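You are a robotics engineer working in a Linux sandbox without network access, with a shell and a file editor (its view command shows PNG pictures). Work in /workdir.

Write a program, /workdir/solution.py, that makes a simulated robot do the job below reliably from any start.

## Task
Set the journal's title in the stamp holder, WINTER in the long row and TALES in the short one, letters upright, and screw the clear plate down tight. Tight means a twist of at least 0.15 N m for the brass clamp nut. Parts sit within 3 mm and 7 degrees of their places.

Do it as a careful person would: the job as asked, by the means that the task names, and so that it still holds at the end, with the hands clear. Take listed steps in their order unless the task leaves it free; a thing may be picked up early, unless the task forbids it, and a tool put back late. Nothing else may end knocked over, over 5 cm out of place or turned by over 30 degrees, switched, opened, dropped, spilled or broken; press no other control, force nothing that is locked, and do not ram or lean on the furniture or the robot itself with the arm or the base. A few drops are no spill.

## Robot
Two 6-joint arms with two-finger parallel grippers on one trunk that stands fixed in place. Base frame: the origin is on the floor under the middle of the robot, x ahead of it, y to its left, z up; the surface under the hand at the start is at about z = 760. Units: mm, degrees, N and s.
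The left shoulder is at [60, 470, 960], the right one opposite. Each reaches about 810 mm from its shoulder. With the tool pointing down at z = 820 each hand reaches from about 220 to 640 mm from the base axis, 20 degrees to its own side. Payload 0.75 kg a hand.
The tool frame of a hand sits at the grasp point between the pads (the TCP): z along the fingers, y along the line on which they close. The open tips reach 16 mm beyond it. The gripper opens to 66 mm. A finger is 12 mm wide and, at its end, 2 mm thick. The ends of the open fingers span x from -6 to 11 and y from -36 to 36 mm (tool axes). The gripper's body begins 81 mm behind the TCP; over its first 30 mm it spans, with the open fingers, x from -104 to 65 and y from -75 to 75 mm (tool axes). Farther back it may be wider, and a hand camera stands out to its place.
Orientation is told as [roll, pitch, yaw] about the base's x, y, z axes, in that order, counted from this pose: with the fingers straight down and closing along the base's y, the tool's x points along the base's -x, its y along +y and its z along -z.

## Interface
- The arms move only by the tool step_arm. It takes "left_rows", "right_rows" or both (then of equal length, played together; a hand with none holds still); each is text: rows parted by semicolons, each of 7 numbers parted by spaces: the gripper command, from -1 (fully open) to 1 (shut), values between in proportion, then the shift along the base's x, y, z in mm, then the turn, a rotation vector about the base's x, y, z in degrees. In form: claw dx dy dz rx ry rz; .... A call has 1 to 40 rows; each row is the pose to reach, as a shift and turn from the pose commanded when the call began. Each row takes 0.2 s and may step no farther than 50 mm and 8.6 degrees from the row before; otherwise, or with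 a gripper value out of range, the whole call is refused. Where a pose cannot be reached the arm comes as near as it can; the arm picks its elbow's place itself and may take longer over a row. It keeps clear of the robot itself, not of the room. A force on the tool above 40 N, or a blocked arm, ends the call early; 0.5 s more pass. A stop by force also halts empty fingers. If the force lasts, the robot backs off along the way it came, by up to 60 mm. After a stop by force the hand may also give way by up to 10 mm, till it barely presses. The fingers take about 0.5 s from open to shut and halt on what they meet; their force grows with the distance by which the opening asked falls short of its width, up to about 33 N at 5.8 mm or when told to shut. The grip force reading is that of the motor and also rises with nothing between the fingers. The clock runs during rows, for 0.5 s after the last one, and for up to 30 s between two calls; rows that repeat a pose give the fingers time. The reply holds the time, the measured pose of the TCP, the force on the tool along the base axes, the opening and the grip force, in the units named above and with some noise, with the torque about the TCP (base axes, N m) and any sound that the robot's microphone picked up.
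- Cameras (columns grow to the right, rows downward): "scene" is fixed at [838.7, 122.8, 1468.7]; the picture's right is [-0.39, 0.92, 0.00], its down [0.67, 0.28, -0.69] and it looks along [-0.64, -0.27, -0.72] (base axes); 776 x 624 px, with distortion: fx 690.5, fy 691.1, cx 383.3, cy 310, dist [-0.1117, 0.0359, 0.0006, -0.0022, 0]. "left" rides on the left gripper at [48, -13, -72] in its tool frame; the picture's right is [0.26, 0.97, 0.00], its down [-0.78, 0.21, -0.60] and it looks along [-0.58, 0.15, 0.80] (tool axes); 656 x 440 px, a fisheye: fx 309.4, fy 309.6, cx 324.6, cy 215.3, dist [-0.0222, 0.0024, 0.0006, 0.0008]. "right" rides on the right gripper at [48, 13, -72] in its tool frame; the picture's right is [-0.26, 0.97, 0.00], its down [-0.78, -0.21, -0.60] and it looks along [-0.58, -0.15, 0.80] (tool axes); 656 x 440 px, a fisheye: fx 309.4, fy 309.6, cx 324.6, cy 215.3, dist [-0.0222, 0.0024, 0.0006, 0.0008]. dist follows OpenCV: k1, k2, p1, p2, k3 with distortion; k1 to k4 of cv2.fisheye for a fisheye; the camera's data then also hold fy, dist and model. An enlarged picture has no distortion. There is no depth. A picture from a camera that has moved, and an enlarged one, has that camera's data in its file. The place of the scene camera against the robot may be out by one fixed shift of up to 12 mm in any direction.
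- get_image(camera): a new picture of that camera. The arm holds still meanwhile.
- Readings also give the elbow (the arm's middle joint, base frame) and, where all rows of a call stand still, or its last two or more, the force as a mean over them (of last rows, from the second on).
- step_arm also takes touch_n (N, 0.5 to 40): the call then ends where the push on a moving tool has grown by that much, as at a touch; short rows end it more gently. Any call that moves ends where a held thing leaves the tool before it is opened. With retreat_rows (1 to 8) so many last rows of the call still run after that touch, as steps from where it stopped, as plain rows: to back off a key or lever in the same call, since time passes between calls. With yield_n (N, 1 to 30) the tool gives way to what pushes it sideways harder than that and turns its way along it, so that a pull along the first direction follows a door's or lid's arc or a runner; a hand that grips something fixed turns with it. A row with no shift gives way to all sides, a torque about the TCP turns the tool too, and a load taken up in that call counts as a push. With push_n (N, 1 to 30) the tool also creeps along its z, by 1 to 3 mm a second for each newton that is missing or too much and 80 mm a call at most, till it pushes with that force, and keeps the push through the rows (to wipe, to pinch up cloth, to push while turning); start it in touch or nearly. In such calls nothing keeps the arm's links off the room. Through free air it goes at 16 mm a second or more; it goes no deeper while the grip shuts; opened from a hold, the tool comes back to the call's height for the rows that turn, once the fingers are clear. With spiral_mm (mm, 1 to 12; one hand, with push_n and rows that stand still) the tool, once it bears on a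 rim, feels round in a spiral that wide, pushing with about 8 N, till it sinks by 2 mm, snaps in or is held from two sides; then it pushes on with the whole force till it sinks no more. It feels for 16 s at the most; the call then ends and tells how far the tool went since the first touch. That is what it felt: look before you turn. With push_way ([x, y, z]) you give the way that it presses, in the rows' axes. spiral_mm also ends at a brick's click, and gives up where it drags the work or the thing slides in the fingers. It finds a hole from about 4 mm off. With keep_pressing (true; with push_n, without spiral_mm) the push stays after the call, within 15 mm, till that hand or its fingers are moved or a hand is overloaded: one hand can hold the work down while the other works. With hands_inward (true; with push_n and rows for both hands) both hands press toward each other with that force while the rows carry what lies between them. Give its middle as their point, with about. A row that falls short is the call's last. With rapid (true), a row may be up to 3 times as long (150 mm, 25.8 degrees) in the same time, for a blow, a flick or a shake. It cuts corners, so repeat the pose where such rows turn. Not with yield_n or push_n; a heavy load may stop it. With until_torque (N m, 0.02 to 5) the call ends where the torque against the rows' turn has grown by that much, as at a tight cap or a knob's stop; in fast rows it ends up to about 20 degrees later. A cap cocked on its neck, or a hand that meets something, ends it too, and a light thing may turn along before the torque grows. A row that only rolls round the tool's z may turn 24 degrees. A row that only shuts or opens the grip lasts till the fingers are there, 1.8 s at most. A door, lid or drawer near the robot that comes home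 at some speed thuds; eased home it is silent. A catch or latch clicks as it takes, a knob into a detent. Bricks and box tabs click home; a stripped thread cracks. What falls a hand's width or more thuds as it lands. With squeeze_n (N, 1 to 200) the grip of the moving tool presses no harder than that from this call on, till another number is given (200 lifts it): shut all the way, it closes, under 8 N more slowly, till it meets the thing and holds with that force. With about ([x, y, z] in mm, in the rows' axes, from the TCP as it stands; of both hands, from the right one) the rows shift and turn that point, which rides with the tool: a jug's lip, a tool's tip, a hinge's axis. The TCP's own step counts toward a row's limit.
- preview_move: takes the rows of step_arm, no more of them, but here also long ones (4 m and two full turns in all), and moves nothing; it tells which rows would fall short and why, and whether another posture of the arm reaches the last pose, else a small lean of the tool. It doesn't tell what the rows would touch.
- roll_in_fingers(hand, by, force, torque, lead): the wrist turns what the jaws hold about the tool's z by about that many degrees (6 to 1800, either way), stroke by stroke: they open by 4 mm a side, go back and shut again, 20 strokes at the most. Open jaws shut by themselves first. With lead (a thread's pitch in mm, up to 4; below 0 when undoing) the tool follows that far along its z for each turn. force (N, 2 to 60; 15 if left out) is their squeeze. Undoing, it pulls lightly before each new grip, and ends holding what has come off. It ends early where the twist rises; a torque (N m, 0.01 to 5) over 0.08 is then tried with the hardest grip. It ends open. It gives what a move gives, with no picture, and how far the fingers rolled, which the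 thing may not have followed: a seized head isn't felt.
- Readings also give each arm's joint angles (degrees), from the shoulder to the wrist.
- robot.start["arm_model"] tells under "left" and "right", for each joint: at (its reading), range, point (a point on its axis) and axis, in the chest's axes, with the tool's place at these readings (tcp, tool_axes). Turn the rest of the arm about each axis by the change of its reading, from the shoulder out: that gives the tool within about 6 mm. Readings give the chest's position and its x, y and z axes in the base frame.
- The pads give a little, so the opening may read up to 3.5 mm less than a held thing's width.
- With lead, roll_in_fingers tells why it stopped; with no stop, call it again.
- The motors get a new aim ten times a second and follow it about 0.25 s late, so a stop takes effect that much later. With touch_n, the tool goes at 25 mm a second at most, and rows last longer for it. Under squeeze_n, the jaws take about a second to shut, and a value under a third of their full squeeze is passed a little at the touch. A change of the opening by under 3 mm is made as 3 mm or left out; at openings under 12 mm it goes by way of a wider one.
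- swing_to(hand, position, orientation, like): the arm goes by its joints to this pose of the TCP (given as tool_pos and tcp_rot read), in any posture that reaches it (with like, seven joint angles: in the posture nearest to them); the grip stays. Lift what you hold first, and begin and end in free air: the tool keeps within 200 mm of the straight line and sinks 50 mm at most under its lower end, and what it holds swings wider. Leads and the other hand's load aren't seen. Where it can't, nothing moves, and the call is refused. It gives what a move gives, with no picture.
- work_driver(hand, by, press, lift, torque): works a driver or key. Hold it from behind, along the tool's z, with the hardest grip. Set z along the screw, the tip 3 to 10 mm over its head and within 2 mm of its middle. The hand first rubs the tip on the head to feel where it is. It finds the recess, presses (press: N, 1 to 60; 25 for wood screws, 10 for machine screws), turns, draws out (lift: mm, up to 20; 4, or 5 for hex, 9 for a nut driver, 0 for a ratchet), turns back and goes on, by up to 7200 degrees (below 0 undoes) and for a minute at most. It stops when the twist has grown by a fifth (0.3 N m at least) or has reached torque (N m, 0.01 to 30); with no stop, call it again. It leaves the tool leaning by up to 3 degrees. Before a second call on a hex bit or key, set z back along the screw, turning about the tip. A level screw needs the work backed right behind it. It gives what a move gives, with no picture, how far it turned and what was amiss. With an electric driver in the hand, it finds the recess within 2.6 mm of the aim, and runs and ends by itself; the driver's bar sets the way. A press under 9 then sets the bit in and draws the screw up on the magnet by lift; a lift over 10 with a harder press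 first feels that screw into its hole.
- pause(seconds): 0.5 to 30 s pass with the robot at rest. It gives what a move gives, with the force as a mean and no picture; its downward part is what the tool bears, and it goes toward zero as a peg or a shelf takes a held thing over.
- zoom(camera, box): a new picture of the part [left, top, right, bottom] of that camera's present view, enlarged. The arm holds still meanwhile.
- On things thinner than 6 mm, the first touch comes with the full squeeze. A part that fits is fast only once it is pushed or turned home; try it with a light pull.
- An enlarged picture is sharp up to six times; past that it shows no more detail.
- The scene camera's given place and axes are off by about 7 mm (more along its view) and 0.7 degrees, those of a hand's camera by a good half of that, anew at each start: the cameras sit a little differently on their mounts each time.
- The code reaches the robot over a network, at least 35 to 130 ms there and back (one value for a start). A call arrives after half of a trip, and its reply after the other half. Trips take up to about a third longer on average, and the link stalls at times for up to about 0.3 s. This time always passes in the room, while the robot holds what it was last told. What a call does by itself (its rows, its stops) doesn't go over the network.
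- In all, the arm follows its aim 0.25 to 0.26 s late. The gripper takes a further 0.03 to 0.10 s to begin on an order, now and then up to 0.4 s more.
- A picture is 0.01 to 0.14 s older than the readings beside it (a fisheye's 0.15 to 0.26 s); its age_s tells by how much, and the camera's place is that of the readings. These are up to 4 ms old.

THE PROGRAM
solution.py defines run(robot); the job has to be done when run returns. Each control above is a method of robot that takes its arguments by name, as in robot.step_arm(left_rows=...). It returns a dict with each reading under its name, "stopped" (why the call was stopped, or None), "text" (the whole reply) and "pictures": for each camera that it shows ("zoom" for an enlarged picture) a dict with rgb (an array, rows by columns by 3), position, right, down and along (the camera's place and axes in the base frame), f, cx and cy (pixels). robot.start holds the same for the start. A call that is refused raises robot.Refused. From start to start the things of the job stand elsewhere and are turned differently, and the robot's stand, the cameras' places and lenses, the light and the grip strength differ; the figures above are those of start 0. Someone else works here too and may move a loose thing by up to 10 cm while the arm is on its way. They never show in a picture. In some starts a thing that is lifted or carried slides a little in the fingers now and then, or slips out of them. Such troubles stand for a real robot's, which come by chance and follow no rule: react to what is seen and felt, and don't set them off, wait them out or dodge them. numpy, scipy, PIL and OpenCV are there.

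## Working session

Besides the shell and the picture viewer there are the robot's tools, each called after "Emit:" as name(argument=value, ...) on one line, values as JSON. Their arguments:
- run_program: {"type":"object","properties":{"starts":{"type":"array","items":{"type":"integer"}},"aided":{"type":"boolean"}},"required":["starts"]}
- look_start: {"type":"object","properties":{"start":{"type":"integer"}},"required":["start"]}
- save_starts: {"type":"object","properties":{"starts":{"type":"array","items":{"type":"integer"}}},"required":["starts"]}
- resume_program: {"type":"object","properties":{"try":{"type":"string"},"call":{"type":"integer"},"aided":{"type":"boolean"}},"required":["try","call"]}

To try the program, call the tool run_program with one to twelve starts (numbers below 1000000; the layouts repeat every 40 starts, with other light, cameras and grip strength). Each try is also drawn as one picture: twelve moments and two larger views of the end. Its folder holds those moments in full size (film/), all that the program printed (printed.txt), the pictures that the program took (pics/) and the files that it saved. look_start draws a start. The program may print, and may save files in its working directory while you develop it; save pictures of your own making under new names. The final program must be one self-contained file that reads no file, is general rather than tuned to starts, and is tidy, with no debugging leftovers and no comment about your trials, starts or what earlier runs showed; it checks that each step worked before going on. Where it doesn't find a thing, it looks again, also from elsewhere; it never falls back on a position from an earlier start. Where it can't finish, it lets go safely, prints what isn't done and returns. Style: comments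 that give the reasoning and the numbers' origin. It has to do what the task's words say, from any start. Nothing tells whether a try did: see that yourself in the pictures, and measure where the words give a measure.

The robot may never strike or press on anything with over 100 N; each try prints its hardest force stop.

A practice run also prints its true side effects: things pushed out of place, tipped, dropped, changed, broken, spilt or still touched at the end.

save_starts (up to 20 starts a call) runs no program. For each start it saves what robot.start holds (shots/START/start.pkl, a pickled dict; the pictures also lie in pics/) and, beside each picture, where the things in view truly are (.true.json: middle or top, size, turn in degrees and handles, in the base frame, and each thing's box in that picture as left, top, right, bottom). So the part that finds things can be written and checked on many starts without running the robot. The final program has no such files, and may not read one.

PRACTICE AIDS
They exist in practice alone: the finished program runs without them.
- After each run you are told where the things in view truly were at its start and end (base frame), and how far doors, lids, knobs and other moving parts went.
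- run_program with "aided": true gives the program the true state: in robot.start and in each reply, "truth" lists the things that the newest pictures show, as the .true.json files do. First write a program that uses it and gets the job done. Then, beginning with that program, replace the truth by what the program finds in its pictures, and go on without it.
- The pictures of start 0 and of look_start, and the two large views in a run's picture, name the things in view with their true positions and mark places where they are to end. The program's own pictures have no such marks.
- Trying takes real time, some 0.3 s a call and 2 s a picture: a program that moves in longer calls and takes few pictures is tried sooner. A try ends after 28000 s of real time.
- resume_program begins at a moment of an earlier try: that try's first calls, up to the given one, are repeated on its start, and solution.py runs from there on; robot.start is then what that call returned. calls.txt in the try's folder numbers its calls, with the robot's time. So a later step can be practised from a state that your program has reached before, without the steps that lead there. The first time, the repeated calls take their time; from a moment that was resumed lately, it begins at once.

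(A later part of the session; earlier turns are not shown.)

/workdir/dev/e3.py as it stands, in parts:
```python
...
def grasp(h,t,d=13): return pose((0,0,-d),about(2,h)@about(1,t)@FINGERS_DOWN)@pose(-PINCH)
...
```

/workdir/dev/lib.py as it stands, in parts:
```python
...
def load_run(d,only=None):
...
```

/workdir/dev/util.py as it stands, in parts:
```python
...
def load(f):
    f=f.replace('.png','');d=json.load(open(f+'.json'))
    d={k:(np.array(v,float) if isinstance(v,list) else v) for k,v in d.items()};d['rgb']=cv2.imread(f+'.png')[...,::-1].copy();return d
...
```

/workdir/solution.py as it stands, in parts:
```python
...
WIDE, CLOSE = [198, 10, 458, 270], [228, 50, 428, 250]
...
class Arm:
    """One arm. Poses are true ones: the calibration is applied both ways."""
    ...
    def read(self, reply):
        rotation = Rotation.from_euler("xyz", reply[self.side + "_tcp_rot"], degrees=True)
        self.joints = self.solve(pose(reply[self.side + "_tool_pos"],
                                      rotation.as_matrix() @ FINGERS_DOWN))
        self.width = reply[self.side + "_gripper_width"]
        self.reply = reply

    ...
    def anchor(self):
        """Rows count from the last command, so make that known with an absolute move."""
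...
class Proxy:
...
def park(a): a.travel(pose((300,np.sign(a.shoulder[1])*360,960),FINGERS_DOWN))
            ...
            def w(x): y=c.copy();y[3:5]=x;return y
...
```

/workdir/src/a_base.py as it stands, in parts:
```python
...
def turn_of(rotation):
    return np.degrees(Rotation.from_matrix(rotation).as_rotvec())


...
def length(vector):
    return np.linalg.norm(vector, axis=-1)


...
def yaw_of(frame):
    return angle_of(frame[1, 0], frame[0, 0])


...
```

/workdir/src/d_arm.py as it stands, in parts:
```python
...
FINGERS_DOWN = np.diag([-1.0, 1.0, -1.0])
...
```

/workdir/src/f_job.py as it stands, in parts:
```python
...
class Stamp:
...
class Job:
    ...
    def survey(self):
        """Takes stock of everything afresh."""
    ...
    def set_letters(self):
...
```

```bash
cd /workdir; cat src/e_plan.py src/f_job.py
```

```text
# ---------------------------------------------------------------- planning

def filled(part, spacing):
    """Points all through a body with eight corners."""
    cell = part.reshape(2, 2, 2, 3)
    for axis in range(3):
        count = int(length(np.diff(cell, axis=axis)).max() / spacing) + 2
        cell = np.linspace(cell.take(0, axis), cell.take(1, axis), count, axis=axis)
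    return cell.reshape(-1, 3)


@functools.cache
def hand_points(opening):
    """The fingers, their carriages, the camera and (as the task gives it) the gripper's body."""
    behind = [corners((-30, 20), (-75, 75), (-52, -81)), corners((25, 68), (-35, 35), (-59, -81)),
              corners((-104, 65), (-75, 75), (-81, -111))]
    return np.vstack([filled(part, 6) for part in finger_hulls(opening)[:2]]
                     + [filled(part, 10) for part in finger_hulls(opening)[2:] + behind])


class Obstacles:
    """Bodies taken as upright boxes that stand on the table.

    A pose that clears them can be reached from straight above.
    """

    def __init__(self, bodies):
        boxes = [cv2.minAreaRect(body[:, :2].astype(np.float32)) for body in bodies]
        self.boxes = [(flat(*middle, body[:, 2].max(), yaw), np.divide(size, 2))
                      for body, (middle, size, yaw) in zip(bodies, boxes)]

    def gaps(self, points):
        gaps = np.full(len(points), 99.0)
        for frame, half in self.boxes:
            x, y, z = ((points - frame[:3, 3]) @ frame[:3, :3]).T
            gaps = np.minimum(gaps, np.maximum(np.maximum(abs(x) - half[0], abs(y) - half[1]), z))
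        return gaps

    def clearance(self, tool, opening):
        points = at(tool, hand_points(opening))
        points = points[points[:, 2] < TABLE + STUD_TOP + 15]
        return min(self.gaps(points).min(initial=99), points[:, 2].min(initial=9999) - TABLE)


class Grasp:
    """How a hand holds a thing: the tool's pose in the thing's frame, and the width held."""

    def __init__(self, tool, width, across_row=False):
        self.tool, self.width, self.across_row = tool, width, across_row
        self.opening = min(width + 9, WIDE_OPEN)


def pinching(point, rotation):
    return pose(point, rotation @ FINGERS_DOWN) @ pose(-PINCH)


# A stamp is pinched 13 mm under its top, so the tips end 11 mm over the holder's
# rails. Only a grip on its front and back leaves room for its neighbours in the
# row. Leaning the hand about the closing line adds reach, and at 45 degrees the same
# grip serves a lying and a standing stamp. One that lies close along something
# is taken by its ends.
STAMP_GRASPS = [Grasp(pinching((0, 0, -13), about(2, side) @ about(1, lean)), 14, side in (0, 180))
                for side in (0, 180, 90, 270)
                for lean in (0, -15, 15, 30, 45, 60, 75, 90, 105, 120, -75, -90, -105, -120)]
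STAMP_GRASPS += [Grasp(pinching((0, 0, -21), about(1, -90) @ about(2, side) @ about(1, lean)), 42)
                 for side in (90, 270) for lean in (0, -15, 15, -30, 30)]


def effort(arm, grasp, frame, obstacles, most_lean=47):
    """How awkward a grasp is with the thing at that pose; infinite if it can't be done."""
    tool = frame @ grasp.tool
    lean = arc_of(-tool[2, 2])
    if lean > most_lean or not arm.reaches(tool):
        return np.inf
    room = obstacles.clearance(tool, grasp.opening)
    stretch = max(0, 50 - arm.joints_for(tool)[2])
    return 0.2 * lean + 1.5 * max(0, 9 - room) + 0.2 * stretch + 0.1 * grasp.width if room > 3 else np.inf


def cheapest(options):
    """The least costly of some (cost, ...) tuples, or None if none is possible."""
    best = min(options, key=lambda option: option[0], default=(np.inf,))
    return best if best[0] < np.inf else None


class Planner:
    """Chooses the next move of one stamp, as (cost, arm, grasp, goal pose).

    Only the right arm reaches the holder, and only with the stamp upright and held by
    its front and back. Other stamps go there by way of free spots on the table.
    """

    def __init__(self, arms, obstacles, table):
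        self.arms, self.obstacles, self.table = arms, obstacles, table

    def rests(self, upright):
        """Poses on free table, at the spots that are least out of reach for both arms."""
        points, room = self.table
        points = points[np.minimum(room, self.obstacles.gaps(points)) > (26 if upright else 36)]
        reach = np.max([length(points - arm.shoulder) for arm in self.arms], 0)
        spots = []
        for point in points[np.argsort(reach)]:
            if len(spots) < 14 and all(length(point - spot) > 30 for spot in spots):
                spots.append(point)
        return [flat(x, y, TABLE + 42, yaw) if upright else lying(x, y, TABLE + 7, yaw)
                for x, y, _ in spots for yaw in range(0, 360, 30)]

    def move(self, frame, goals, onward=lambda goal: 0):
        """The best move from a pose to one of some goals; onward(goal) is the cost from there."""
        later = functools.cache(lambda index: onward(goals[index]))
        starts = [(effort(arm, grasp, frame, self.obstacles), arm, grasp)
                  for arm in self.arms for grasp in STAMP_GRASPS]
        best = (np.inf,)
        for cost, arm, grasp in sorted(starts, key=lambda start: start[0]):
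            for index, goal in enumerate(goals):
                if cost < best[0] and cost + later(index) < best[0]:
                    total = cost + later(index) + effort(arm, grasp, goal, self.obstacles)
                    best = cheapest([best, (total, arm, grasp, goal)]) or best
        return cheapest([best])

    def last_move(self, goal):
        """A function that gives the best single move from any pose to that goal."""
        arm = self.arms[1]
        ends = [(effort(arm, grasp, goal, self.obstacles, 32), grasp)
                for grasp in STAMP_GRASPS if grasp.across_row]
        return lambda frame: cheapest((cost + effort(arm, grasp, frame, self.obstacles), arm, grasp, goal)
                                      for cost, grasp in ends if cost < np.inf)

    def to_pocket(self, frame, pocket):
        return self.last_move(pocket)(frame)

    def toward_pocket(self, frame, pocket):
        last = self.last_move(pocket)
        return self.move(frame, self.rests(True), lambda rest: (last(rest) or [np.inf])[0])

    def stand_up(self, frame):
        def out_of_reach(rest):
            return 0.1 * max(0, length(rest[:3, 3] - self.arms[1].shoulder) - 540)

        def standing_up(rest):
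            return min(effort(arm, grasp, rest, self.obstacles) + 5 * (arm is self.arms[0])
                       for arm in self.arms for grasp in STAMP_GRASPS if abs(grasp.tool[2, 2] + 0.7) < 0.1)
        return (self.move(frame, self.rests(True), out_of_reach)
                or self.move(frame, self.rests(False), standing_up))
# ---------------------------------------------------------------- the job

class Stamp:
    def __init__(self, letter, frame):
        self.letter, self.frame = letter, frame

    def is_at(self, letter, goal):
        """Well inside the task's 3 mm and 7 degrees, once it has been seen from close by."""
        period = 180 if letter in TURNABLE else 360
        return (self.letter == letter and apart(self.frame, goal) < 4.5
                and self.frame[2, 3] < goal[2, 3] + 2.5
                and abs(wrapped(yaw_of(self.frame) - yaw_of(goal), period)) < 6)


class Job:
    def __init__(self, robot):
        self.arms = self.left, self.right = Arm(robot, "left"), Arm(robot, "right")
        self.holder = self.rack = self.plate = self.table = self.working = None
        self.stamps, self.nuts, self.surveys = [], [], 0

    # ------------------------------------------------------------ looking

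    def use(self, arm):
        """The arms share the middle of the table, so the idle one keeps to its side."""
        if self.working not in (None, arm):
            self.working.park()
        self.working = arm
        return arm

    def look_at(self, arm, point, distance, heading, box=WIDE):
        """A view of a point, with the heading nearest to that one which can be reached."""
        headings = heading + np.array([0, 30, -30, 60, -60, 90, -90, 120, -120, 150, -150, 180])
        tool = next(arm.vantages(np.asarray(point, float), distance, headings), None)
        if tool is None:
            return []
        self.use(arm).travel(tool)
        return [arm.look(box)]

    def scan(self):
        """Views of all the table within reach, from other places and sides each time."""
        views = []
        for arm in self.arms:
            arm.opening, side = WIDE_OPEN, np.sign(arm.shoulder[1])
            for row, x in enumerate((300, 420, 540)):
                line = np.arange(-560, 270, 160) + 80 * ((row + self.surveys) % 2)
                for y in line[(side * line > -100) & (line < 270)][::(-1) ** row]:
                    heading = 90 * abs((len(views) + self.surveys) % 6 - 3) - 135
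                    views += self.look_at(arm, (x, y, TABLE + 30), 230, heading)
        self.surveys += 1
        return views

    def survey(self):
        """Takes stock of everything afresh."""
        views = self.scan()
        if self.table is None and calibrate(self.arms, views) > 1:
            raise Trouble("the hand cameras' pictures do not agree on the table")
        self.table = open_table(views)
        standing = merged([found for view in views for found in standing_stamps(view)], 14)
        frames = [frame for _, frame in standing]
        fallen = merged([found for view in views for found in lying_stamps(view, frames)], 10)
        # From this far heights are good to a few mm only, so take the nearest that can be.
        self.stamps = [Stamp(letter, raised(frame, min(0, TABLE + 48 - frame[2, 3]))) for letter, frame in standing]
        self.stamps += [Stamp(None, raised(frame, TABLE + 7 - frame[2, 3]) if frame[2, 3] < TABLE + 12 else frame)
                        for _, frame in fallen]
        self.nuts = [frame for _, frame in merged([found for view in views for found in nuts_in(view)], 20)]
        self.rack = find_rack(views, frames) if frames else None
        self.plate = find_plate(views, (400, -350), 300)
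        self.find_holder(views)

    def find_holder(self, views):
        known = [] if self.holder is None else [self.holder]
        for frame in known + [spot_holder(views, (430, -170), 230)[0]]:
            close = [view for heading in (0, 90, -90)
                     for view in self.look_at(self.right, at(frame, (0, 0, RAILS)), 175, heading)]
            frame, contrast = fit_holder(close, frame, 4, self.covers(frame))
            if contrast > 0.06:
                self.holder = frame
                return
        raise Trouble("the stamp holder was not found")

    def covers(self, holder):
        return [at(stamp.frame, STAMP) for stamp in self.stamps] + [at(holder, stud) for stud in STUDS]

    def obstacles(self, *others):
        """Everything known on the table, but for the things at those poses."""
        things = ([(stamp.frame, STAMP) for stamp in self.stamps] + [(nut, NUT) for nut in self.nuts]
                  + [(self.holder, part) for part in HOLDER] + [(self.rack, RACK), (self.plate, PLATE)])
        return Obstacles([at(frame, body) for frame, body in things
                          if frame is not None and not any(frame is other for other in others)])

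    # ------------------------------------------------------------ handling

    def take(self, arm, frame, grasp, depth):
        """Picks up a thing whose top the tips pass by that depth; returns its pose in the hand."""
        goal, arm.opening = frame @ grasp.tool, grasp.opening
        arm.settle(raised(goal, depth + 8), tolerance=1.2)
        if arm.lower(goal, 4.5) > 4:
            raise Trouble("the fingers met something on their way down")
        arm.grip(0)
        # The pads give, so the opening reads up to 3.5 mm short.
        if not -3.5 < arm.width - grasp.width < 2:
            raise Trouble(f"the fingers shut to {arm.width:.0f} mm, not to {grasp.width}")
        along = at(inverse(arm.tool) @ goal, PINCH) - PINCH
        arm.glide((raised(arm.aim, 22), 4))
        return pose(along * (1, 0, 1)) @ inverse(grasp.tool)

    def let_go(self, arm, opening):
        arm.grip(opening)
        arm.glide((raised(arm.aim, 18), 4), (raised(arm.aim, 36), 8))

    # ------------------------------------------------------------ the letters

    def pockets(self):
        return [(letter, self.holder @ pose((x, y, FLOOR + 42))) for letter, x, y in TITLE]

    def next_move(self):
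        """The simplest move that brings the title on, as (stamp, move); None when it is set."""
        pockets = self.pockets()
        loose = [stamp for stamp in self.stamps if not any(stamp.is_at(*pocket) for pocket in pockets)]
        empty = [pocket for pocket in pockets if not any(stamp.is_at(*pocket) for stamp in self.stamps)]
        if not empty:
            return None
        wanted = [(stamp, goal) for letter, goal in empty for stamp in loose if stamp.letter == letter]

        def planner(stamp):
            return Planner(self.arms, self.obstacles(stamp.frame), self.table)

        def is_free(goal, stamp):
            return self.obstacles(stamp.frame, self.holder).gaps(at(goal, [(0, 0, -30)]))[0] > 7

        for stamp, move in itertools.chain(
                ((stamp, planner(stamp).to_pocket(stamp.frame, goal)) for stamp, goal in wanted if is_free(goal, stamp)),
                ((stamp, planner(stamp).toward_pocket(stamp.frame, goal)) for stamp, goal in wanted
                 if not planner(stamp).to_pocket(stamp.frame, goal) or apart(stamp.frame, self.holder) < 70),
                ((stamp, planner(stamp).stand_up(stamp.frame)) for stamp in loose if stamp.letter is None)):
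            if move:
                return stamp, move
        raise Trouble("no stamp was found, or could be reached, for " + " ".join(letter for letter, _ in empty))

    def sight(self, stamp, view, near):
        """Brings a stamp's pose up to date from a view, in which it should be near a pose."""
        others = [other.frame for other in self.stamps if other is not stamp and other.letter]
        found = lying_stamps(view, others) if is_lying(near) else standing_stamps(view)
        found = [(letter, frame) for letter, frame, _ in found if apart(frame, near) < 9]
        if not found:
            raise Trouble(f"a stamp ({stamp.letter or 'lying'}) is not where it should be")
        stamp.letter, stamp.frame = found[0]

    def move_stamp(self, stamp, arm, grasp, goal):
        letter, planned = stamp.letter, stamp.frame
        self.use(arm).opening = 50
        if is_lying(planned):
            heading = yaw_of(planned @ grasp.tool) + 180
            self.sight(stamp, *self.look_at(arm, middle_of(planned), 160, heading, CLOSE), planned)
            arm.travel(raised(stamp.frame @ grasp.tool, 65))
        else:
            arm.travel(raised(planned @ grasp.tool, 38))
            self.sight(stamp, arm.look(CLOSE), planned)
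            if letter in TURNABLE and abs(wrapped(yaw_of(stamp.frame) - yaw_of(planned))) > 90:
                stamp.frame = stamp.frame @ flat(0, 0, 0, 180)
        if stamp.letter != letter or length(turn_of(planned[:3, :3].T @ stamp.frame[:3, :3])) > 8:
            return
        arm.grip(grasp.opening)
        held = self.take(arm, stamp.frame, grasp, 13)
        self.stamps.remove(stamp)
        if apart(goal, self.holder) < 60:
            goal = self.insert(arm, held, inverse(self.holder) @ goal)
        else:
            self.set_down(arm, held, goal)
        self.let_go(arm, grasp.opening)
        stamp.frame = goal
        self.stamps.append(stamp)
        if not is_lying(goal):
            self.sight(stamp, arm.look(CLOSE), goal)

    def in_hand(self, view, held):
        frame = held_stamp(view, view.tool @ held)
        if frame is None:
            raise Trouble("the stamp's label is not to be seen in the fingers")
        return inverse(view.tool) @ frame

    def set_down(self, arm, held, rest):
        arm.travel(raised(rest @ inverse(held), 30))
        if not is_lying(rest):
            held = self.in_hand(arm.look(CLOSE), held)
        goal = rest @ inverse(held)
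        arm.glide((raised(goal, 22), 4), (raised(goal, 10), 4))
        if arm.lower(raised(goal, -10), 2.5) > 17:
            raise Trouble("the stamp met something above the table")

    def insert(self, arm, held, place):
        """Puts the held stamp down to the floor of a pocket; returns the pocket's pose."""
        for _ in range(4):
            # From here the foot clears the set stamps by 16 mm, even if it has slid.
            arm.travel(raised(self.holder @ place @ inverse(held), 58))
            view = arm.look(CLOSE)
            held = self.in_hand(view, held)
            holder, contrast = fit_holder([view], self.holder, 3, self.covers(self.holder) + [at(view.tool @ held, STAMP)])
            NOTE("local", contrast, inverse(self.holder) @ holder, held)
            if contrast < 0.06:
                self.find_holder(self.scan())
                continue
            self.holder = holder
            goal, foot = holder @ place @ inverse(held), at(held, (0, 0, -42))
            arm.glide((raised(goal, 56), 4), (raised(goal, 48), 4))
            if arm.lower(raised(goal, RAILS - FLOOR + 7), 6) < 4:
                arm.settle(raised(goal, RAILS - FLOOR + 7), foot)
                if arm.lower(goal) < 3:
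                    return holder @ place
            arm.glide((raised(arm.aim, 20), 4))
        raise Trouble("a stamp does not go into its pocket")

    def set_letters(self):
        for _ in range(60):
            step = self.next_move()
            if step is None:
                return
            stamp, (_, arm, grasp, goal) = step
            self.move_stamp(stamp, arm, grasp, goal)
        raise Trouble("the stamps do not stay where they are put")


def NOTE(*a): pass
```

```bash
cd /workdir/dev; cat build.py h.py lib.py e3.py t_plan.py
```

```text
import sys,re
out=[]
for f in sys.argv[1:]:
    out.append(re.sub(r'^from (vis|lab|kin0|geo|see|arm|parts|job) import \*\n','',open(f).read(),flags=re.M))
open('/workdir/solution.py','w').write('\n'.join(out))
import pickle,traceback,time
np.set_printoptions(precision=2,suppress=True,linewidth=200)
D=dict(views=[],log=[],calls=[]);TAG=['']
class Proxy:
    def __init__(s,r): s.r=r;s.start=r.start;s.Refused=r.Refused;s.n=0
    def __getattr__(s,k):
        f=getattr(s.r,k)
        def g(**a):
            r=f(**a);s.n+=1
            D['calls'].append((s.n,k,{x:y for x,y in r.items() if x not in('pictures','text','truth')},r['text'] if k not in('step_arm','zoom','pause') or r.get('stopped') else '',r.get('truth') if k=='zoom' else None));return r
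        return g
_look=Arm.look
def look(a,box=WIDE):
    v=_look(a,box);D['views'].append(dict(png=cv2.imencode('.png',v.rgb)[1],f=v.f,cx=v.centre[0],cy=v.centre[1],side=a.side,joints=v.joints,width=v.width,tag=TAG[0],extra=dict(call=a.robot.n)));return v
Arm.look=look
def log(*a): D['log'].append(a)
def save(arms):
    D['cal']={a.side:(a.errors,a.mount) for a in arms};D['cast']={a.side:a.cast for a in arms};pickle.dump(D,open('log.pkl','wb'))
import glob,pickle,json,sys,time
for _f in sorted(glob.glob('/workdir/src/*.py')): exec(compile(open(_f).read(),_f,'exec'))
sys.path.insert(0,'/workdir/dev');from mont import mont
np.set_printoptions(precision=2,suppress=True,linewidth=200)
class Fake: pass
def load_run(d,only=None):
    D=pickle.load(open(glob.glob(f'/workdir/runs/{d}')[0]+'/log.pkl','rb'));r=Fake();r.start=D['start'];A={s:Arm(r,s) for s in('left','right')};V=[]
    for s in A:
        if np.ndim(D['cal'][s][0])==2: A[s].errors,A[s].mount=D['cal'][s]
    for i,p in enumerate(D['views']):
        if only and not only(i,p): continue
        if 'rgb' not in p: p=dict(p,rgb=cv2.imdecode(p['png'],1))
        a=A[p['side']];a.joints,a.width=p['joints'],p['width'];v=View(p,a);v.rgb=p['rgb'];v.tag=p['tag'];v.extra=p.get('extra');v.index=i;V.append(v)
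    for s in A:
        if 'cast' in D and len(D['cast'][s])==4: A[s].cast=D['cast'][s]
        elif V: A[s].cast=table_colour([v for v in V if v.arm is A[s]] or V)
    return D,A,V
def bgr(v,g=1): return np.ascontiguousarray((255*(v.rgb[...,::-1]/255)**g).astype(np.uint8))
def dots(im,v,P,col=(0,255,0),s=1,r=1):
    for p in v.pixels(np.asarray(P,float).reshape(-1,3)): cv2.circle(im,tuple(np.clip(((p+.5)*s-.5)*8,-1e5,1e5).round().astype(int).tolist()),int(8*r),col,-1,16,3)
    return im
def truth(s):
    S=pickle.load(open(f'/workdir/shots/{s%40}/start.pkl','rb'));T={}
    for c in('scene','left','right'):
        for t in json.load(open(f'/workdir/shots/{s%40}/pics/000_{c}.true.json'))['things']: T[t['name'],tuple(t['centre'])]=t
    return list(T.values())
def align(s,V):
    """rigid map from true base frame to the calibrated one, from labels"""
    tr=[t for t in truth(s) if t['name'].startswith('letter') and t['name'].endswith('stamp') and not t['tilt']];P=[];Q=[]
    for v in V:
        for k,T,sc in standing_stamps(v):
            c=min(tr,key=lambda t:length(t['centre'][:2]-T[:2,3]));p=np.add(c['centre'],(0,0,21))
            if length(p[:2]-T[:2,3])<16 and c['name'][7].upper()==k: P.append(p);Q.append(v.on_level(v.pixels(T[None,:3,3]),p[2])[0])
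    x=least_squares(lambda x:(at(flat(x[0],x[1],0,x[2]),P)-Q).ravel(),np.zeros(3),loss='soft_l1').x;return flat(x[0],x[1],0,x[2])
HOLD=lambda s:flat({20:490,22:490,38:490,28:540}.get(s%40,440),min([-240,-190,-140,-90],key=lambda y:abs(y-235-[t for t in truth(s) if 'plate' in t['name']][0]['centre'][1])),760,-90)
def run(robot):
    D['start']={k:v for k,v in robot.start.items() if k!='pictures'};robot=Proxy(robot);arms=[Arm(robot,s) for s in('left','right')]
    try: go(robot,arms)
    except Exception: print(traceback.format_exc()[-500:])
    save(arms)
def park(a): a.travel(pose((300,np.sign(a.shoulder[1])*360,960),FINGERS_DOWN))
def grasp(h,t,d=13): return pose((0,0,-d),about(2,h)@about(1,t)@FINGERS_DOWN)@pose(-PINCH)
def pick(a,k,S,G):
    a.opening=24;a.travel(raised(S@G,35));TAG[0]='hover';v=a.look(CLOSE)
    S2,sh,n=fit([v],S,lambda *_:LABEL_EDGES[k],(3,3,3,.3,.3,5),(1.5,.7,.3));log('hover',k,S,S2,sh,likeness(v,S2,k));S=flat(*S2[:3,3],yaw_of(S2))
    a.settle(S@G,tolerance=.7);log('pre',at(inverse(S)@a.tool,PINCH));TAG[0]='open';a.look(CLOSE);a.grip(0);H=inverse(a.tool)@S;log('grip',a.width,a.reply[a.side+'_finger_force'],at(inverse(S)@a.tool,PINCH))
    TAG[0]='shut';a.look(CLOSE);a.glide(raised(a.tool,30),5,False);a.travel(raised(a.tool,CRUISE-a.tool[2,3]));TAG[0]='held';a.look(CLOSE);D['views'][-1]['extra'].update(k=k,H=H)
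    H=inverse(G)@pose((at(G@H,(0,0,0))*(1,0,1)));return H
def go(robot,arms):
    L,R=arms;V=[];TAG[0]='survey'
    for a in arms: a.anchor();park(a)
    for a,spots in((L,((330,200,-90),(480,200,0),(540,50,0),(420,60,180),(320,50,90),(340,-90,-90),(330,-70,0))),(R,((330,-70,90),(340,-130,180),(490,-120,0),(490,-280,90),(330,-280,-90),(340,-450,180),(490,-450,0),(400,-560,-90)))):
        for x,y,h in spots:
            T=next(a.vantages(np.array([x,y,TABLE+30]),225,[h,h+30,h-30,h+60,h-60]));a.travel(T);V.append(a.look())
        park(a)
    log('cal',calibrate(arms,V))
    Hd,sc=spot_holder(V[7:],(450,-180),220);Hd=Hd if wrapped(yaw_of(Hd))<0 else Hd@flat(0,0,0,180);W=[];TAG[0]='holder'
    for h in(0,90,-90):
        R.travel(next(R.vantages(at(Hd,(0,0,26)),170,[h,h+20,h-20])));W.append(R.look())
    Hd,c=fit_holder(W,Hd,3);log('holder',Hd,c)
    found=[]
    for v in V:
        for k,T,sc in read_labels(v):
            if all(apart(T,f[1])>12 for f in found): found.append((k,flat(*v.on_level(v.pixels(T[None,:3,3]),808 if T[2,3]>805 else 802)[0],yaw_of(T))))
    log('found',found);n=0
    for k,x,y in TITLE:
        P=Hd@pose((x,y,FLOOR+42))
        c=[(i,grasp(h,t)) for t in(0,15,-15) for h in(0,180) for i,f in enumerate(found) if f[0]==k and all(R.reaches(raised(Q@grasp(h,t),z)) for Q in(f[1],P) for z in(0,105))]
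        if not c: continue
        i,G=c[0];H=pick(R,k,found.pop(i)[1],G);foot=at(H,(0,0,-42));T=P@inverse(H)
        R.travel(raised(T,45));TAG[0]='over';R.look(CLOSE);D['views'][-1]['extra'].update(k=k,H=H,P=P)
        R.settle(raised(T,23),foot,.4);TAG[0]='rim';R.look(CLOSE);D['views'][-1]['extra'].update(k=k,H=H,P=P)
        e=[at(inverse(P)@R.tool,foot)+(0,0,42)];T=raised(R.tool,-e[0][2])
        for z in(15,1):
            R.glide(raised(T,z),3,False);e.append(at(inverse(P)@R.tool,foot)+(0,0,42));e.append(R.reply['right_ft_force'])
        log('insert',k,e);TAG[0]='in';R.look(CLOSE);D['views'][-1]['extra'].update(k=k,H=H,P=P)
        R.grip(22);R.glide(raised(R.tool,35),6);TAG[0]='left';v=R.look(CLOSE);S2,sh,_=fit([v],P,lambda *_:LABEL_EDGES[k],(3,3,3,1,1,5),(1.5,.7,.3));log('placed',k,(inverse(P)@S2)[:3,3],turn_of((inverse(P)@S2)[:3,:3]),likeness(v,S2,k));n+=1
        if n==5: break
    park(R)
    for k,S in found:
        c=[grasp(h,t) for t in(0,15,-15) for h in(0,180) if all(L.reaches(raised(S@grasp(h,t),z)) for z in(0,105))]
        if k in'DHOP' or not c: continue
        H=pick(L,k,S,c[0]);P=next(P for P in(flat(265,y,802,yaw) for y in(110,90) for yaw in(-90,0,90,180)) if L.reaches(raised(P@inverse(H),100)));T=P@inverse(H);foot=at(H,(0,0,-42))
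        L.travel(raised(T,15));L.glide(raised(T,4),4);L.glide(raised(T,-1),1.5,False);log('set',at(inverse(P)@L.tool,foot)+(0,0,42));L.grip(26);L.glide(raised(L.tool,35),6);TAG[0]='left';v=L.look(CLOSE);log('stood',P,read_labels(v));break
    park(L)
from lib import *
D,A,V=load_run('010_start0',lambda i,p:False);r=Fake();r.start=D['start']
def world(s):
    j=Job(r);j.holder=HOLD(s);T=truth(s)
    for t in T:
        if t['name'].startswith('letter'):
            j.stamps.append(Stamp(None,lying(*t['centre'],t['yaw']+RNG.choice([0,180]))) if t['tilt'] else Stamp(t['name'][7].upper(),flat(*np.add(t['centre'],(0,0,21)),t['yaw'])));j.stamps[-1].k=t['name'][7].upper()
    R=[x for x in j.stamps if x.frame[2,3]>805];G='ADEEHILNOPRSTTW';best=None
    yaw=np.median([yaw_of(x.frame) for x in R]);cs=[]
    for x in R:
        i=G.index(x.letter)
        if x.letter not in'ET': cs.append(at(flat(*x.frame[:3,3],yaw),(-(i%5-2)*34*-1*-1,(i//5-1)*46,0))[:2])
    c=np.median(cs,0);j.rack=flat(*c,776,yaw)
    for i,k in enumerate(G):
        if k in'DHOP' and not any(x.letter==k for x in j.stamps): j.stamps.append(Stamp(k,j.rack@pose(((i%5-2)*34,-(i//5-1)*46,32))))
    p=[t for t in T if 'plate' in t['name']][0];j.plate=flat(*p['centre'][:2],782,p['yaw']);g=level_grid((400,-100),300,16.,760.).reshape(-1,3)
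    j.table=(g,np.minimum(g[:,0]-j.holder[0,3]+235,Obstacles([at(j.plate@pose((0,-28,0)),corners((-95,95),(-65,65),(0,1)))]).gaps(g)));return j
RNG=np.random.default_rng(0)
for s in map(int,sys.argv[1:]):
    j=world(s);o=[];t=time.time()
    try:
        for _ in range(30):
            st=j.next_move()
            if st is None: break
            x,(c,a,g,goal)=st;lean=arc_of(-(x.frame@g.tool)[2,2]);pk=apart(goal,j.holder)<60
            o.append(f"{x.letter or '_'}{'' if a.side=='right' else 'L'}{lean:.0f}{'e' if g.width>20 else ''}"+('' if pk else f"({goal[0,3]:.0f},{goal[1,3]:.0f})"));x.frame=goal
            if not x.letter and not is_lying(goal): x.letter=x.k;x.frame=goal@flat(0,0,0,RNG.choice([0,90,180,270]))
    except Trouble as e: o.append(str(e))
    print(s,len(o),'%.0fs'%(time.time()-t),*o)
```

View /workdir/start0/pics/000_scene.png

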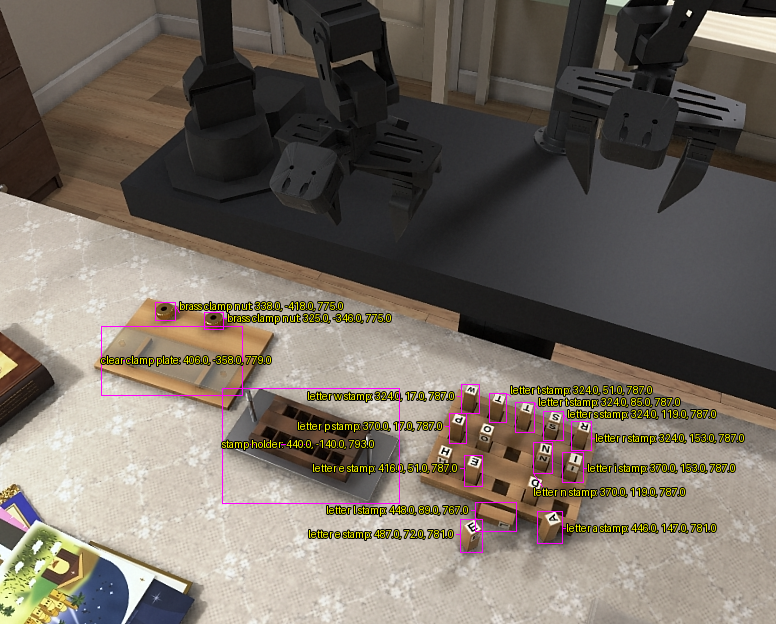

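```bash
cd /workdir/dev; cat > h.py <<'EOF'
import pickle,traceback,time,sys
np.set_printoptions(precision=2,suppress=True,linewidth=200)
D=dict(views=[],log=[],calls=[]);TAG=['']
def _who():
    f=sys._getframe(2);o=[]
    while f and len(o)<6:
        if f.f_code.co_filename==_who.__code__.co_filename and f.f_code.co_name not in('g','look','<listcomp>','<genexpr>','send','run','look_at'): o.append(f.f_code.co_name)
        f=f.f_back
    return o
class Proxy:
    def __init__(s,r,n=0): s.r=r;s.start=r.start;s.Refused=r.Refused;s.n=n
    def __getattr__(s,k):
        f=getattr(s.r,k)
        def g(**a):
            r=f(**a);s.n+=1
            if k=='zoom': s.pic=r['pictures']['zoom']
            D['calls'].append((s.n,k,{x:y for x,y in r.items() if x not in('pictures','text','truth')},r['text'] if k not in('step_arm','zoom','pause') or r.get('stopped') or 'sound' in r['text'] else '',r.get('truth') if k=='zoom' else None,_who(),{a_.side:a_.aim for a_ in ARMS}));return r
        return g
ARMS=[]
_look=Arm.look
def look(a,box=WIDE):
    v=_look(a,box);w=_who();D['views'].append(dict(png=cv2.imencode('.png',a.robot.pic['rgb'])[1],f=v.f,cx=v.centre[0],cy=v.centre[1],side=a.side,joints=v.joints,width=v.width,tag=w[0] if w else '',extra=dict(call=a.robot.n,who=w)));return v
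Arm.look=look
def log(*a): D['log'].append((ARMS[0].robot.n if ARMS else 0,)+a)
NOTE=log
def save(arms):
    D['cal']={a.side:(a.errors,a.mount) for a in arms};D['cast']={a.side:a.cast for a in arms};pickle.dump(D,open('log.pkl','wb'))
def _state(o): return {k:v for k,v in vars(o).items() if k not in('robot','arms','left','right','working','stamps')}
def snap(job,name):
    D.setdefault('snaps',{})[name]=copy.deepcopy(dict(n=job.left.robot.n,job=_state(job),arms=[_state(a) for a in job.arms],working=job.working and job.working.side,stamps=[vars(s) for s in job.stamps]))
def begin(robot,resume=None):
    """resume=(run folder, snap name)"""
    if resume:
        E=pickle.load(open(f'/workdir/runs/{resume[0]}/log.pkl','rb'));S=E['snaps'][resume[1]];D['start']=E['start']
        p=Proxy(robot,S['n']);p.start=E['start'];job=Job(p);vars(job).update(S['job'])
        for a,s in zip(job.arms,S['arms']): vars(a).update(s);a.read(robot.start)
        job.working={'left':job.left,'right':job.right,None:None}[S['working']];job.stamps=[]
        for s in S['stamps']: job.stamps.append(Stamp(None,None));vars(job.stamps[-1]).update(s)
    else:
        D['start']={k:v for k,v in robot.start.items() if k!='pictures'};job=Job(Proxy(robot))
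    ARMS[:]=job.arms;return job
_ms=Job.move_stamp
def move_stamp(job,stamp,arm,grasp,goal):
    snap(job,job.left.robot.n);log('move',stamp.letter,arm.side,stamp.frame,grasp.tool,goal);_ms(job,stamp,arm,grasp,goal);log('moved',stamp.letter,stamp.frame,goal)
Job.move_stamp=move_stamp
EOF
cat > e5.py <<'EOF'
def run(robot):
    job=begin(robot)
    try:
        for a in job.arms: a.anchor();a.park()
        job.survey();snap(job,'survey');print('survey',job.left.reply['time'],''.join(s.letter or '_' for s in job.stamps),len(job.nuts),job.rack is not None,job.plate is not None)
        job.set_letters();snap(job,'letters');print('letters',job.left.robot.n)
    except Exception: print(job.left.robot.n,traceback.format_exc()[-400:])
    save(job.arms)
EOF
sed -i '/^def NOTE/d' ../src/f_job.py; python3 build.py ../src/*.py h.py e5.py; python3 -c "import ast;ast.parse(open('/workdir/solution.py').read())"
```

```text
(no output)
```

Emit:
run_program(starts=[4,0,28])

```text
start 4: the program ran to its end; ended at 227 s after 96 calls; force stops 0; side effects: letter w1 is still touched; picture: runs/013_start4/film.png
truly, at the start (base frame, mm): letter a stamp middle [416.0, 53.0, 787.0], turned -90.0 degrees; letter e stamp middle [500.0, -23.0, 781.0], turned 79.0 degrees; letter e stamp middle [416.0, -49.0, 787.0], turned -90.0 degrees; letter i stamp middle [446.0, 48.0, 781.0], turned -18.0 degrees; letter l stamp middle [370.0, 19.0, 787.0], turned -90.0 degrees; letter n stamp middle [370.0, -15.0, 787.0], turned -90.0 degrees; letter r stamp middle [324.0, 53.0, 787.0], turned -90.0 degrees; letter s stamp middle [324.0, 19.0, 787.0], turned -90.0 degrees; letter t stamp middle [324.0, -15.0, 787.0], turned -90.0 degrees; letter t stamp middle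 [324.0, -49.0, 787.0], turned -90.0 degrees; letter w stamp middle [324.0, -83.0, 787.0], turned -90.0 degrees; clear clamp plate middle [388.0, -475.0, 779.0], turned -90.0 degrees; brass clamp nut middle [476.0, -443.0, 767.0], turned 152.0 degrees; brass clamp nut middle [306.0, -471.0, 775.0], turned -111.0 degrees; letter d stamp middle [416.0, 19.0, 787.0], turned -90.0 degrees; letter o stamp middle [370.0, -49.0, 787.0], turned -90.0 degrees
truly, at the end (base frame, mm): letter a stamp middle [416.0, 53.0, 787.0], turned -90.0 degrees; letter e stamp middle [500.0, -23.0, 781.0], turned 79.0 degrees; letter e stamp middle [416.0, -49.0, 787.0], turned -90.0 degrees; letter i stamp middle [446.0, 48.0, 781.0], turned -18.0 degrees; letter l stamp middle [370.0, 19.0, 787.0], turned -90.0 degrees; letter n stamp middle [370.0, -15.0, 787.0], turned -90.0 degrees; letter r stamp middle [324.0, 53.0, 787.0], turned -90.0 degrees; letter s stamp middle [324.0, 19.0, 787.0], turned -90.0 degrees; letter t stamp middle [324.0, -15.0, 787.0], turned -90.0 degrees; letter t stamp middle [324.0, -49.0, 787.0], turned -90.0 degrees; letter w stamp middle [458.0, -197.0, 848.0], turned -86.0 degrees; clear clamp plate middle [388.0, -475.0, 779.0], turned -90.0 degrees; brass clamp nut middle [476.0, -443.0, 767.0], turned 152.0 degrees; stamp holder middle [440.0, -240.0, 793.0], turned -90.0 degrees; letter h stamp middle [416.0, -83.0, 787.0], turned -90.0 degrees; letter p stamp middle [370.0, -83.0, 787.0], turned -90.0 degrees
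truly, parts that move: journal cover turns from 0 (shut) to 192 (open) degrees: -0 at the start, -0 to -0 on the way, -0 at the end; front leaf of the bethlehem card turns from 0 (shut) to 180 (open) degrees: -0 at the start, -0 to -0 on the way, -0 at the end
survey 89.1 HPOTTSRIAENDLWE 2 True False
96 ^^^^^^^^^^^^^^^^^^^^^^^
  File "solution.py", line 1303, in move_stamp
    goal = self.insert(arm, held, inverse(self.holder) @ goal)
  File "solution.py", line 1333, in insert
    held = self.in_hand(view, held)
  File "solution.py", line 1315, in in_hand
    raise Trouble("the stamp's label is not to be seen in the fingers")
<run_path>.Trouble: the stamp's label is not to be seen in the fingers

start 0: the program ran to its end; ended at 1206 s after 646 calls; force stops 0; side effects: none; picture: runs/013_start0/film.png
truly, at the start (base frame, mm): letter a stamp middle [446.0, 147.0, 781.0], turned -137.0 degrees; letter e stamp middle [487.0, 72.0, 781.0], turned 144.0 degrees; letter e stamp middle [416.0, 51.0, 787.0], turned -90.0 degrees; letter i stamp middle [370.0, 153.0, 787.0], turned -90.0 degrees; letter l stamp middle [448.0, 89.0, 767.0], turned 92.0 degrees; letter n stamp middle [370.0, 119.0, 787.0], turned -85.0 degrees; letter r stamp middle [324.0, 153.0, 787.0], turned -90.0 degrees; letter s stamp middle [324.0, 119.0, 787.0], turned -90.0 degrees; letter t stamp middle [324.0, 85.0, 787.0], turned -90.0 degrees; letter t stamp middle [324.0, 51.0, 787.0], turned -90.0 degrees; letter w stamp middle [324.0, 17.0, 787.0], turned -90.0 degrees; clear clamp plate middle [406.0, -358.0, 779.0], turned -86.0 degrees; brass clamp nut middle [325.0, -346.0, 775.0], turned -117.0 degrees; brass clamp nut middle [338.0, -418.0, 775.0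], turned -139.0 degrees; letter p stamp middle [370.0, 17.0, 787.0], turned -90.0 degrees; stamp holder middle [440.0, -140.0, 793.0], turned -90.0 degrees
truly, at the end (base frame, mm): letter a stamp middle [422.0, -123.0, 789.0], turned -90.0 degrees; letter e stamp middle [422.0, -157.0, 789.0], turned -90.0 degrees; letter e stamp middle [458.0, -166.0, 789.0], turned -90.0 degrees; letter i stamp middle [458.0, -114.0, 789.0], turned -90.0 degrees; letter l stamp middle [244.0, -2.0, 767.0], turned 150.0 degrees; letter n stamp middle [458.0, -131.0, 789.0], turned -90.0 degrees; letter r stamp middle [458.0, -183.0, 789.0], turned -90.0 degrees; letter s stamp middle [422.0, -174.0, 789.0], turned -90.0 degrees; letter t stamp middle [458.0, -149.0, 789.0], turned -90.0 degrees; letter t stamp middle [422.0, -106.0, 789.0], turned -90.0 degrees; letter w stamp middle [458.0, -97.0, 789.0], turned -90.0 degrees; clear clamp plate middle [406.0, -358.0, 779.0], turned -86.0 degrees; brass clamp nut middle [325.0, -346.0, 775.0], turned -117.0 degrees; brass clamp nut middle [338.0, -418.0, 775.0], turned -139.0 degrees; letter p stamp middle [370.0, 17.0, 787.0], turned -90.0 degrees; letter o stamp middle [370.0, 51.0, 787.0], turned -90.0 degrees
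truly, parts that move: journal cover turns from 0 (shut) to 192 (open) degrees: -0 at the start, -0 to -0 on the way, -0 at the end; front leaf of the bethlehem card turns from 0 (shut) to 180 (open) degrees: -0 at the start, -0 to -0 on the way, -0 at the end
survey 93.0 WTSNRDIAEPHOET_ 2 True True
646  move_stamp
    held = self.take(arm, stamp.frame, grasp, 13)
  File "solution.py", line 1232, in take
    arm.settle(raised(goal, depth + 8), tolerance=1.2)
    ~~~~~~~~~~^^^^^^^^^^^^^^^^^^^^^^^^^^^^^^^^^^^^^^^^
  File "solution.py", line 860, in settle
    raise Trouble(f"the {self.side} hand stays {length(miss):.0f} mm off its place")
<run_path>.Trouble: the left hand stays 29 mm off its place

start 28: the program ran to its end; ended at 573 s after 315 calls; force stops 0; side effects: letter t2 is still touched; picture: runs/013_start28/film.png
truly, at the start (base frame, mm): letter a stamp middle [516.0, 153.0, 787.0], turned -90.0 degrees; letter e stamp middle [547.0, 152.0, 781.0], turned 3.0 degrees; letter e stamp middle [594.0, 59.0, 781.0], turned -58.0 degrees; letter i stamp middle [470.0, 153.0, 787.0], turned -90.0 degrees; letter l stamp middle [470.0, 119.0, 787.0], turned -90.0 degrees; letter n stamp middle [556.0, 65.0, 781.0], turned 66.0 degrees; letter r stamp middle [424.0, 153.0, 787.0], turned -90.0 degrees; letter s stamp middle [424.0, 119.0, 787.0], turned -90.0 degrees; letter t stamp middle [424.0, 85.0, 787.0], turned -90.0 degrees; letter t stamp middle [424.0, 51.0, 787.0], turned -90.0 degrees; letter w stamp middle [424.0, 17.0, 787.0], turned -90.0 degrees; clear clamp plate middle [472.0, -368.0, 779.0], turned -90.0 degrees; brass clamp nut middle [404.0, -451.0, 775.0], turned 137.0 degrees; brass clamp nut middle [547.0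, -408.0, 767.0], turned 116.0 degrees; letter o stamp middle [470.0, 51.0, 787.0], turned -90.0 degrees; letter stand middle [470.0, 85.0, 768.0], turned -90.0 degrees
truly, at the end (base frame, mm): letter a stamp middle [516.0, 153.0, 787.0], turned -90.0 degrees; letter e stamp middle [547.0, 152.0, 781.0], turned 3.0 degrees; letter e stamp middle [594.0, 59.0, 781.0], turned -58.0 degrees; letter i stamp middle [470.0, 153.0, 787.0], turned -90.0 degrees; letter l stamp middle [470.0, 119.0, 787.0], turned -90.0 degrees; letter n stamp middle [556.0, 65.0, 781.0], turned 66.0 degrees; letter r stamp middle [424.0, 153.0, 787.0], turned -90.0 degrees; letter s stamp middle [424.0, 119.0, 787.0], turned -90.0 degrees; letter t stamp middle [558.0, -148.0, 789.0], turned -89.0 degrees; letter t stamp middle [524.0, -105.0, 826.0], turned -91.0 degrees; letter w stamp middle [558.0, -97.0, 789.0], turned -90.0 degrees; clear clamp plate middle [472.0, -368.0, 779.0], turned -90.0 degrees; brass clamp nut middle [404.0, -451.0, 775.0], turned 137.0 degrees; brass clamp nut middle [547.0, -408.0, 767.0], turned 116.0 degrees; stamp holder middle [540.0, -140.0, 793.0], turned -90.0 degrees; letter h stamp middle [516.0, 17.0, 787.0], turned -90.0 degrees
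truly, parts that move: journal cover turns from 0 (shut) to 192 (open) degrees: -0 at the start, -0 to -0 on the way, -0 at the end
survey 91.6 SEADIRLTPTOENHW 2 True True
315 rame,goal)
                                                                                             ~~~^^^^^^^^^^^^^^^^^^^^^^^^^^
  File "solution.py", line 1303, in move_stamp
    goal = self.insert(arm, held, inverse(self.holder) @ goal)
  File "solution.py", line 1347, in insert
    raise Trouble("a stamp does not go into its pocket")
<run_path>.Trouble: a stamp does not go into its pocket
```

```bash
cd /workdir/dev; cat >> lib.py <<'EOF'
def show(run,idx,n=3,size=400,g=.8):
    D=pickle.load(open(f'/workdir/runs/{run}/log.pkl','rb'));ims=[]
    for i in idx:
        p=D['views'][i];im=np.ascontiguousarray((255*(cv2.imdecode(p['png'],1)[...,::-1]/255)**g).astype(np.uint8));im=cv2.resize(im,(size,size),interpolation=cv2.INTER_AREA);cv2.putText(im,f"{i%len(D['views'])} {p['tag']} c{p['extra']['call']}",(4,14),0,.45,(0,255,255),1);ims.append(im)
    tile(ims,n)
def tile(ims,n,f='/workdir/dev/p.png'):
    while len(ims)%n: ims.append(np.zeros_like(ims[0]))
    cv2.imwrite(f,np.vstack([np.hstack(ims[i:i+n]) for i in range(0,len(ims),n)]))
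def calls(run,a,b=None):
    D,A,_=load_run(run,lambda i,p:False);C=[c for c in D['calls'] if a<=c[0]<=(b or 1e9)] if a>0 else D['calls'][a:];last={}
    for n,k,r,t,_,w,aim in C:
        o=[]
        for s in A:
            if s+'_tool_pos' not in r: continue
            A[s].read(r);T=A[s].tool
            if aim[s] is not None and (s not in last or length(last[s]-T[:3,3])>.15 or k=='zoom' and s==last.get('s')): o.append(f"{s[0]} {T[:3,3].round(1)} d{(T[:3,3]-aim[s][:3,3]).round(1)} rot{length(turn_of(T[:3,:3].T@aim[s][:3,:3])):.1f} w{A[s].width} F{r[s+'_ft_force']}");last['s']=s
            last[s]=T[:3,3]
        if k!='pause': print(n,k[:4],r['time'],'/'.join(w[:3]),*o,r.get('stopped') or '')
EOF
cat > t.py <<'EOF'
from lib import *
calls('013_start0',-14);calls('013_start28',-50)
D,A,_=load_run('013_start28',lambda i,p:False)
for l in D['log']:
    if l[1]=='local': print(l[0],round(l[2],3),l[3][:3,3],round(yaw_of(l[3]),2),l[4][:3,3],turn_of(FINGERS_DOWN@l[4][:3,:3]))
EOF
python3 t.py; python3 -c "
from lib import *
show('013_start4',[-2,-1],2,600)"
```

```text
633 step 1180.5 glide/lower/set_down l [245.4   1.6 783.3] d[-0.7 -2.   3.1] rot0.4 w40.6 F[0.4, -1.0, -0.5] r [ 298.7 -360.   964.2] d[-1.3  1.9  4.2] rot0.1 w22.7 F[0.7, 0.0, -1.0] 
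634 step 1181.4 lower/set_down/move_stamp l [245.    2.9 783.3] d[-1.1 -0.7  0.5] rot0.2 w40.6 F[-0.5, 0.2, -1.9] 
635 step 1182.6 grip/let_go/move_stamp 
636 step 1185.2 glide/let_go/move_stamp l [245.1   2.7 819. ] d[-1.  -1.   0.2] rot0.2 w50.9 F[0.2, -2.8, -2.5] 
637 step 1191.9 glide/travel/move_stamp l [247.   -3.8 846. ] d[-0.7 -0.3  4. ] rot0.1 w50.9 F[-4.0, 7.0, -1.6] Traceback (most recent call last):
  File "/workdir/dev/t.py", line 2, in <module>
    calls('013_start0',-14);calls('013_start28',-50)
    ~~~~~^^^^^^^^^^^^^^^^^^
  File "/workdir/dev/lib.py", line 53, in calls
    if k!='pause': print(n,k[:4],r['time'],'/'.join(w[:3]),*o,r.get('stopped') or '')
                                 ~^^^^^^^^
KeyError: 'time'
```

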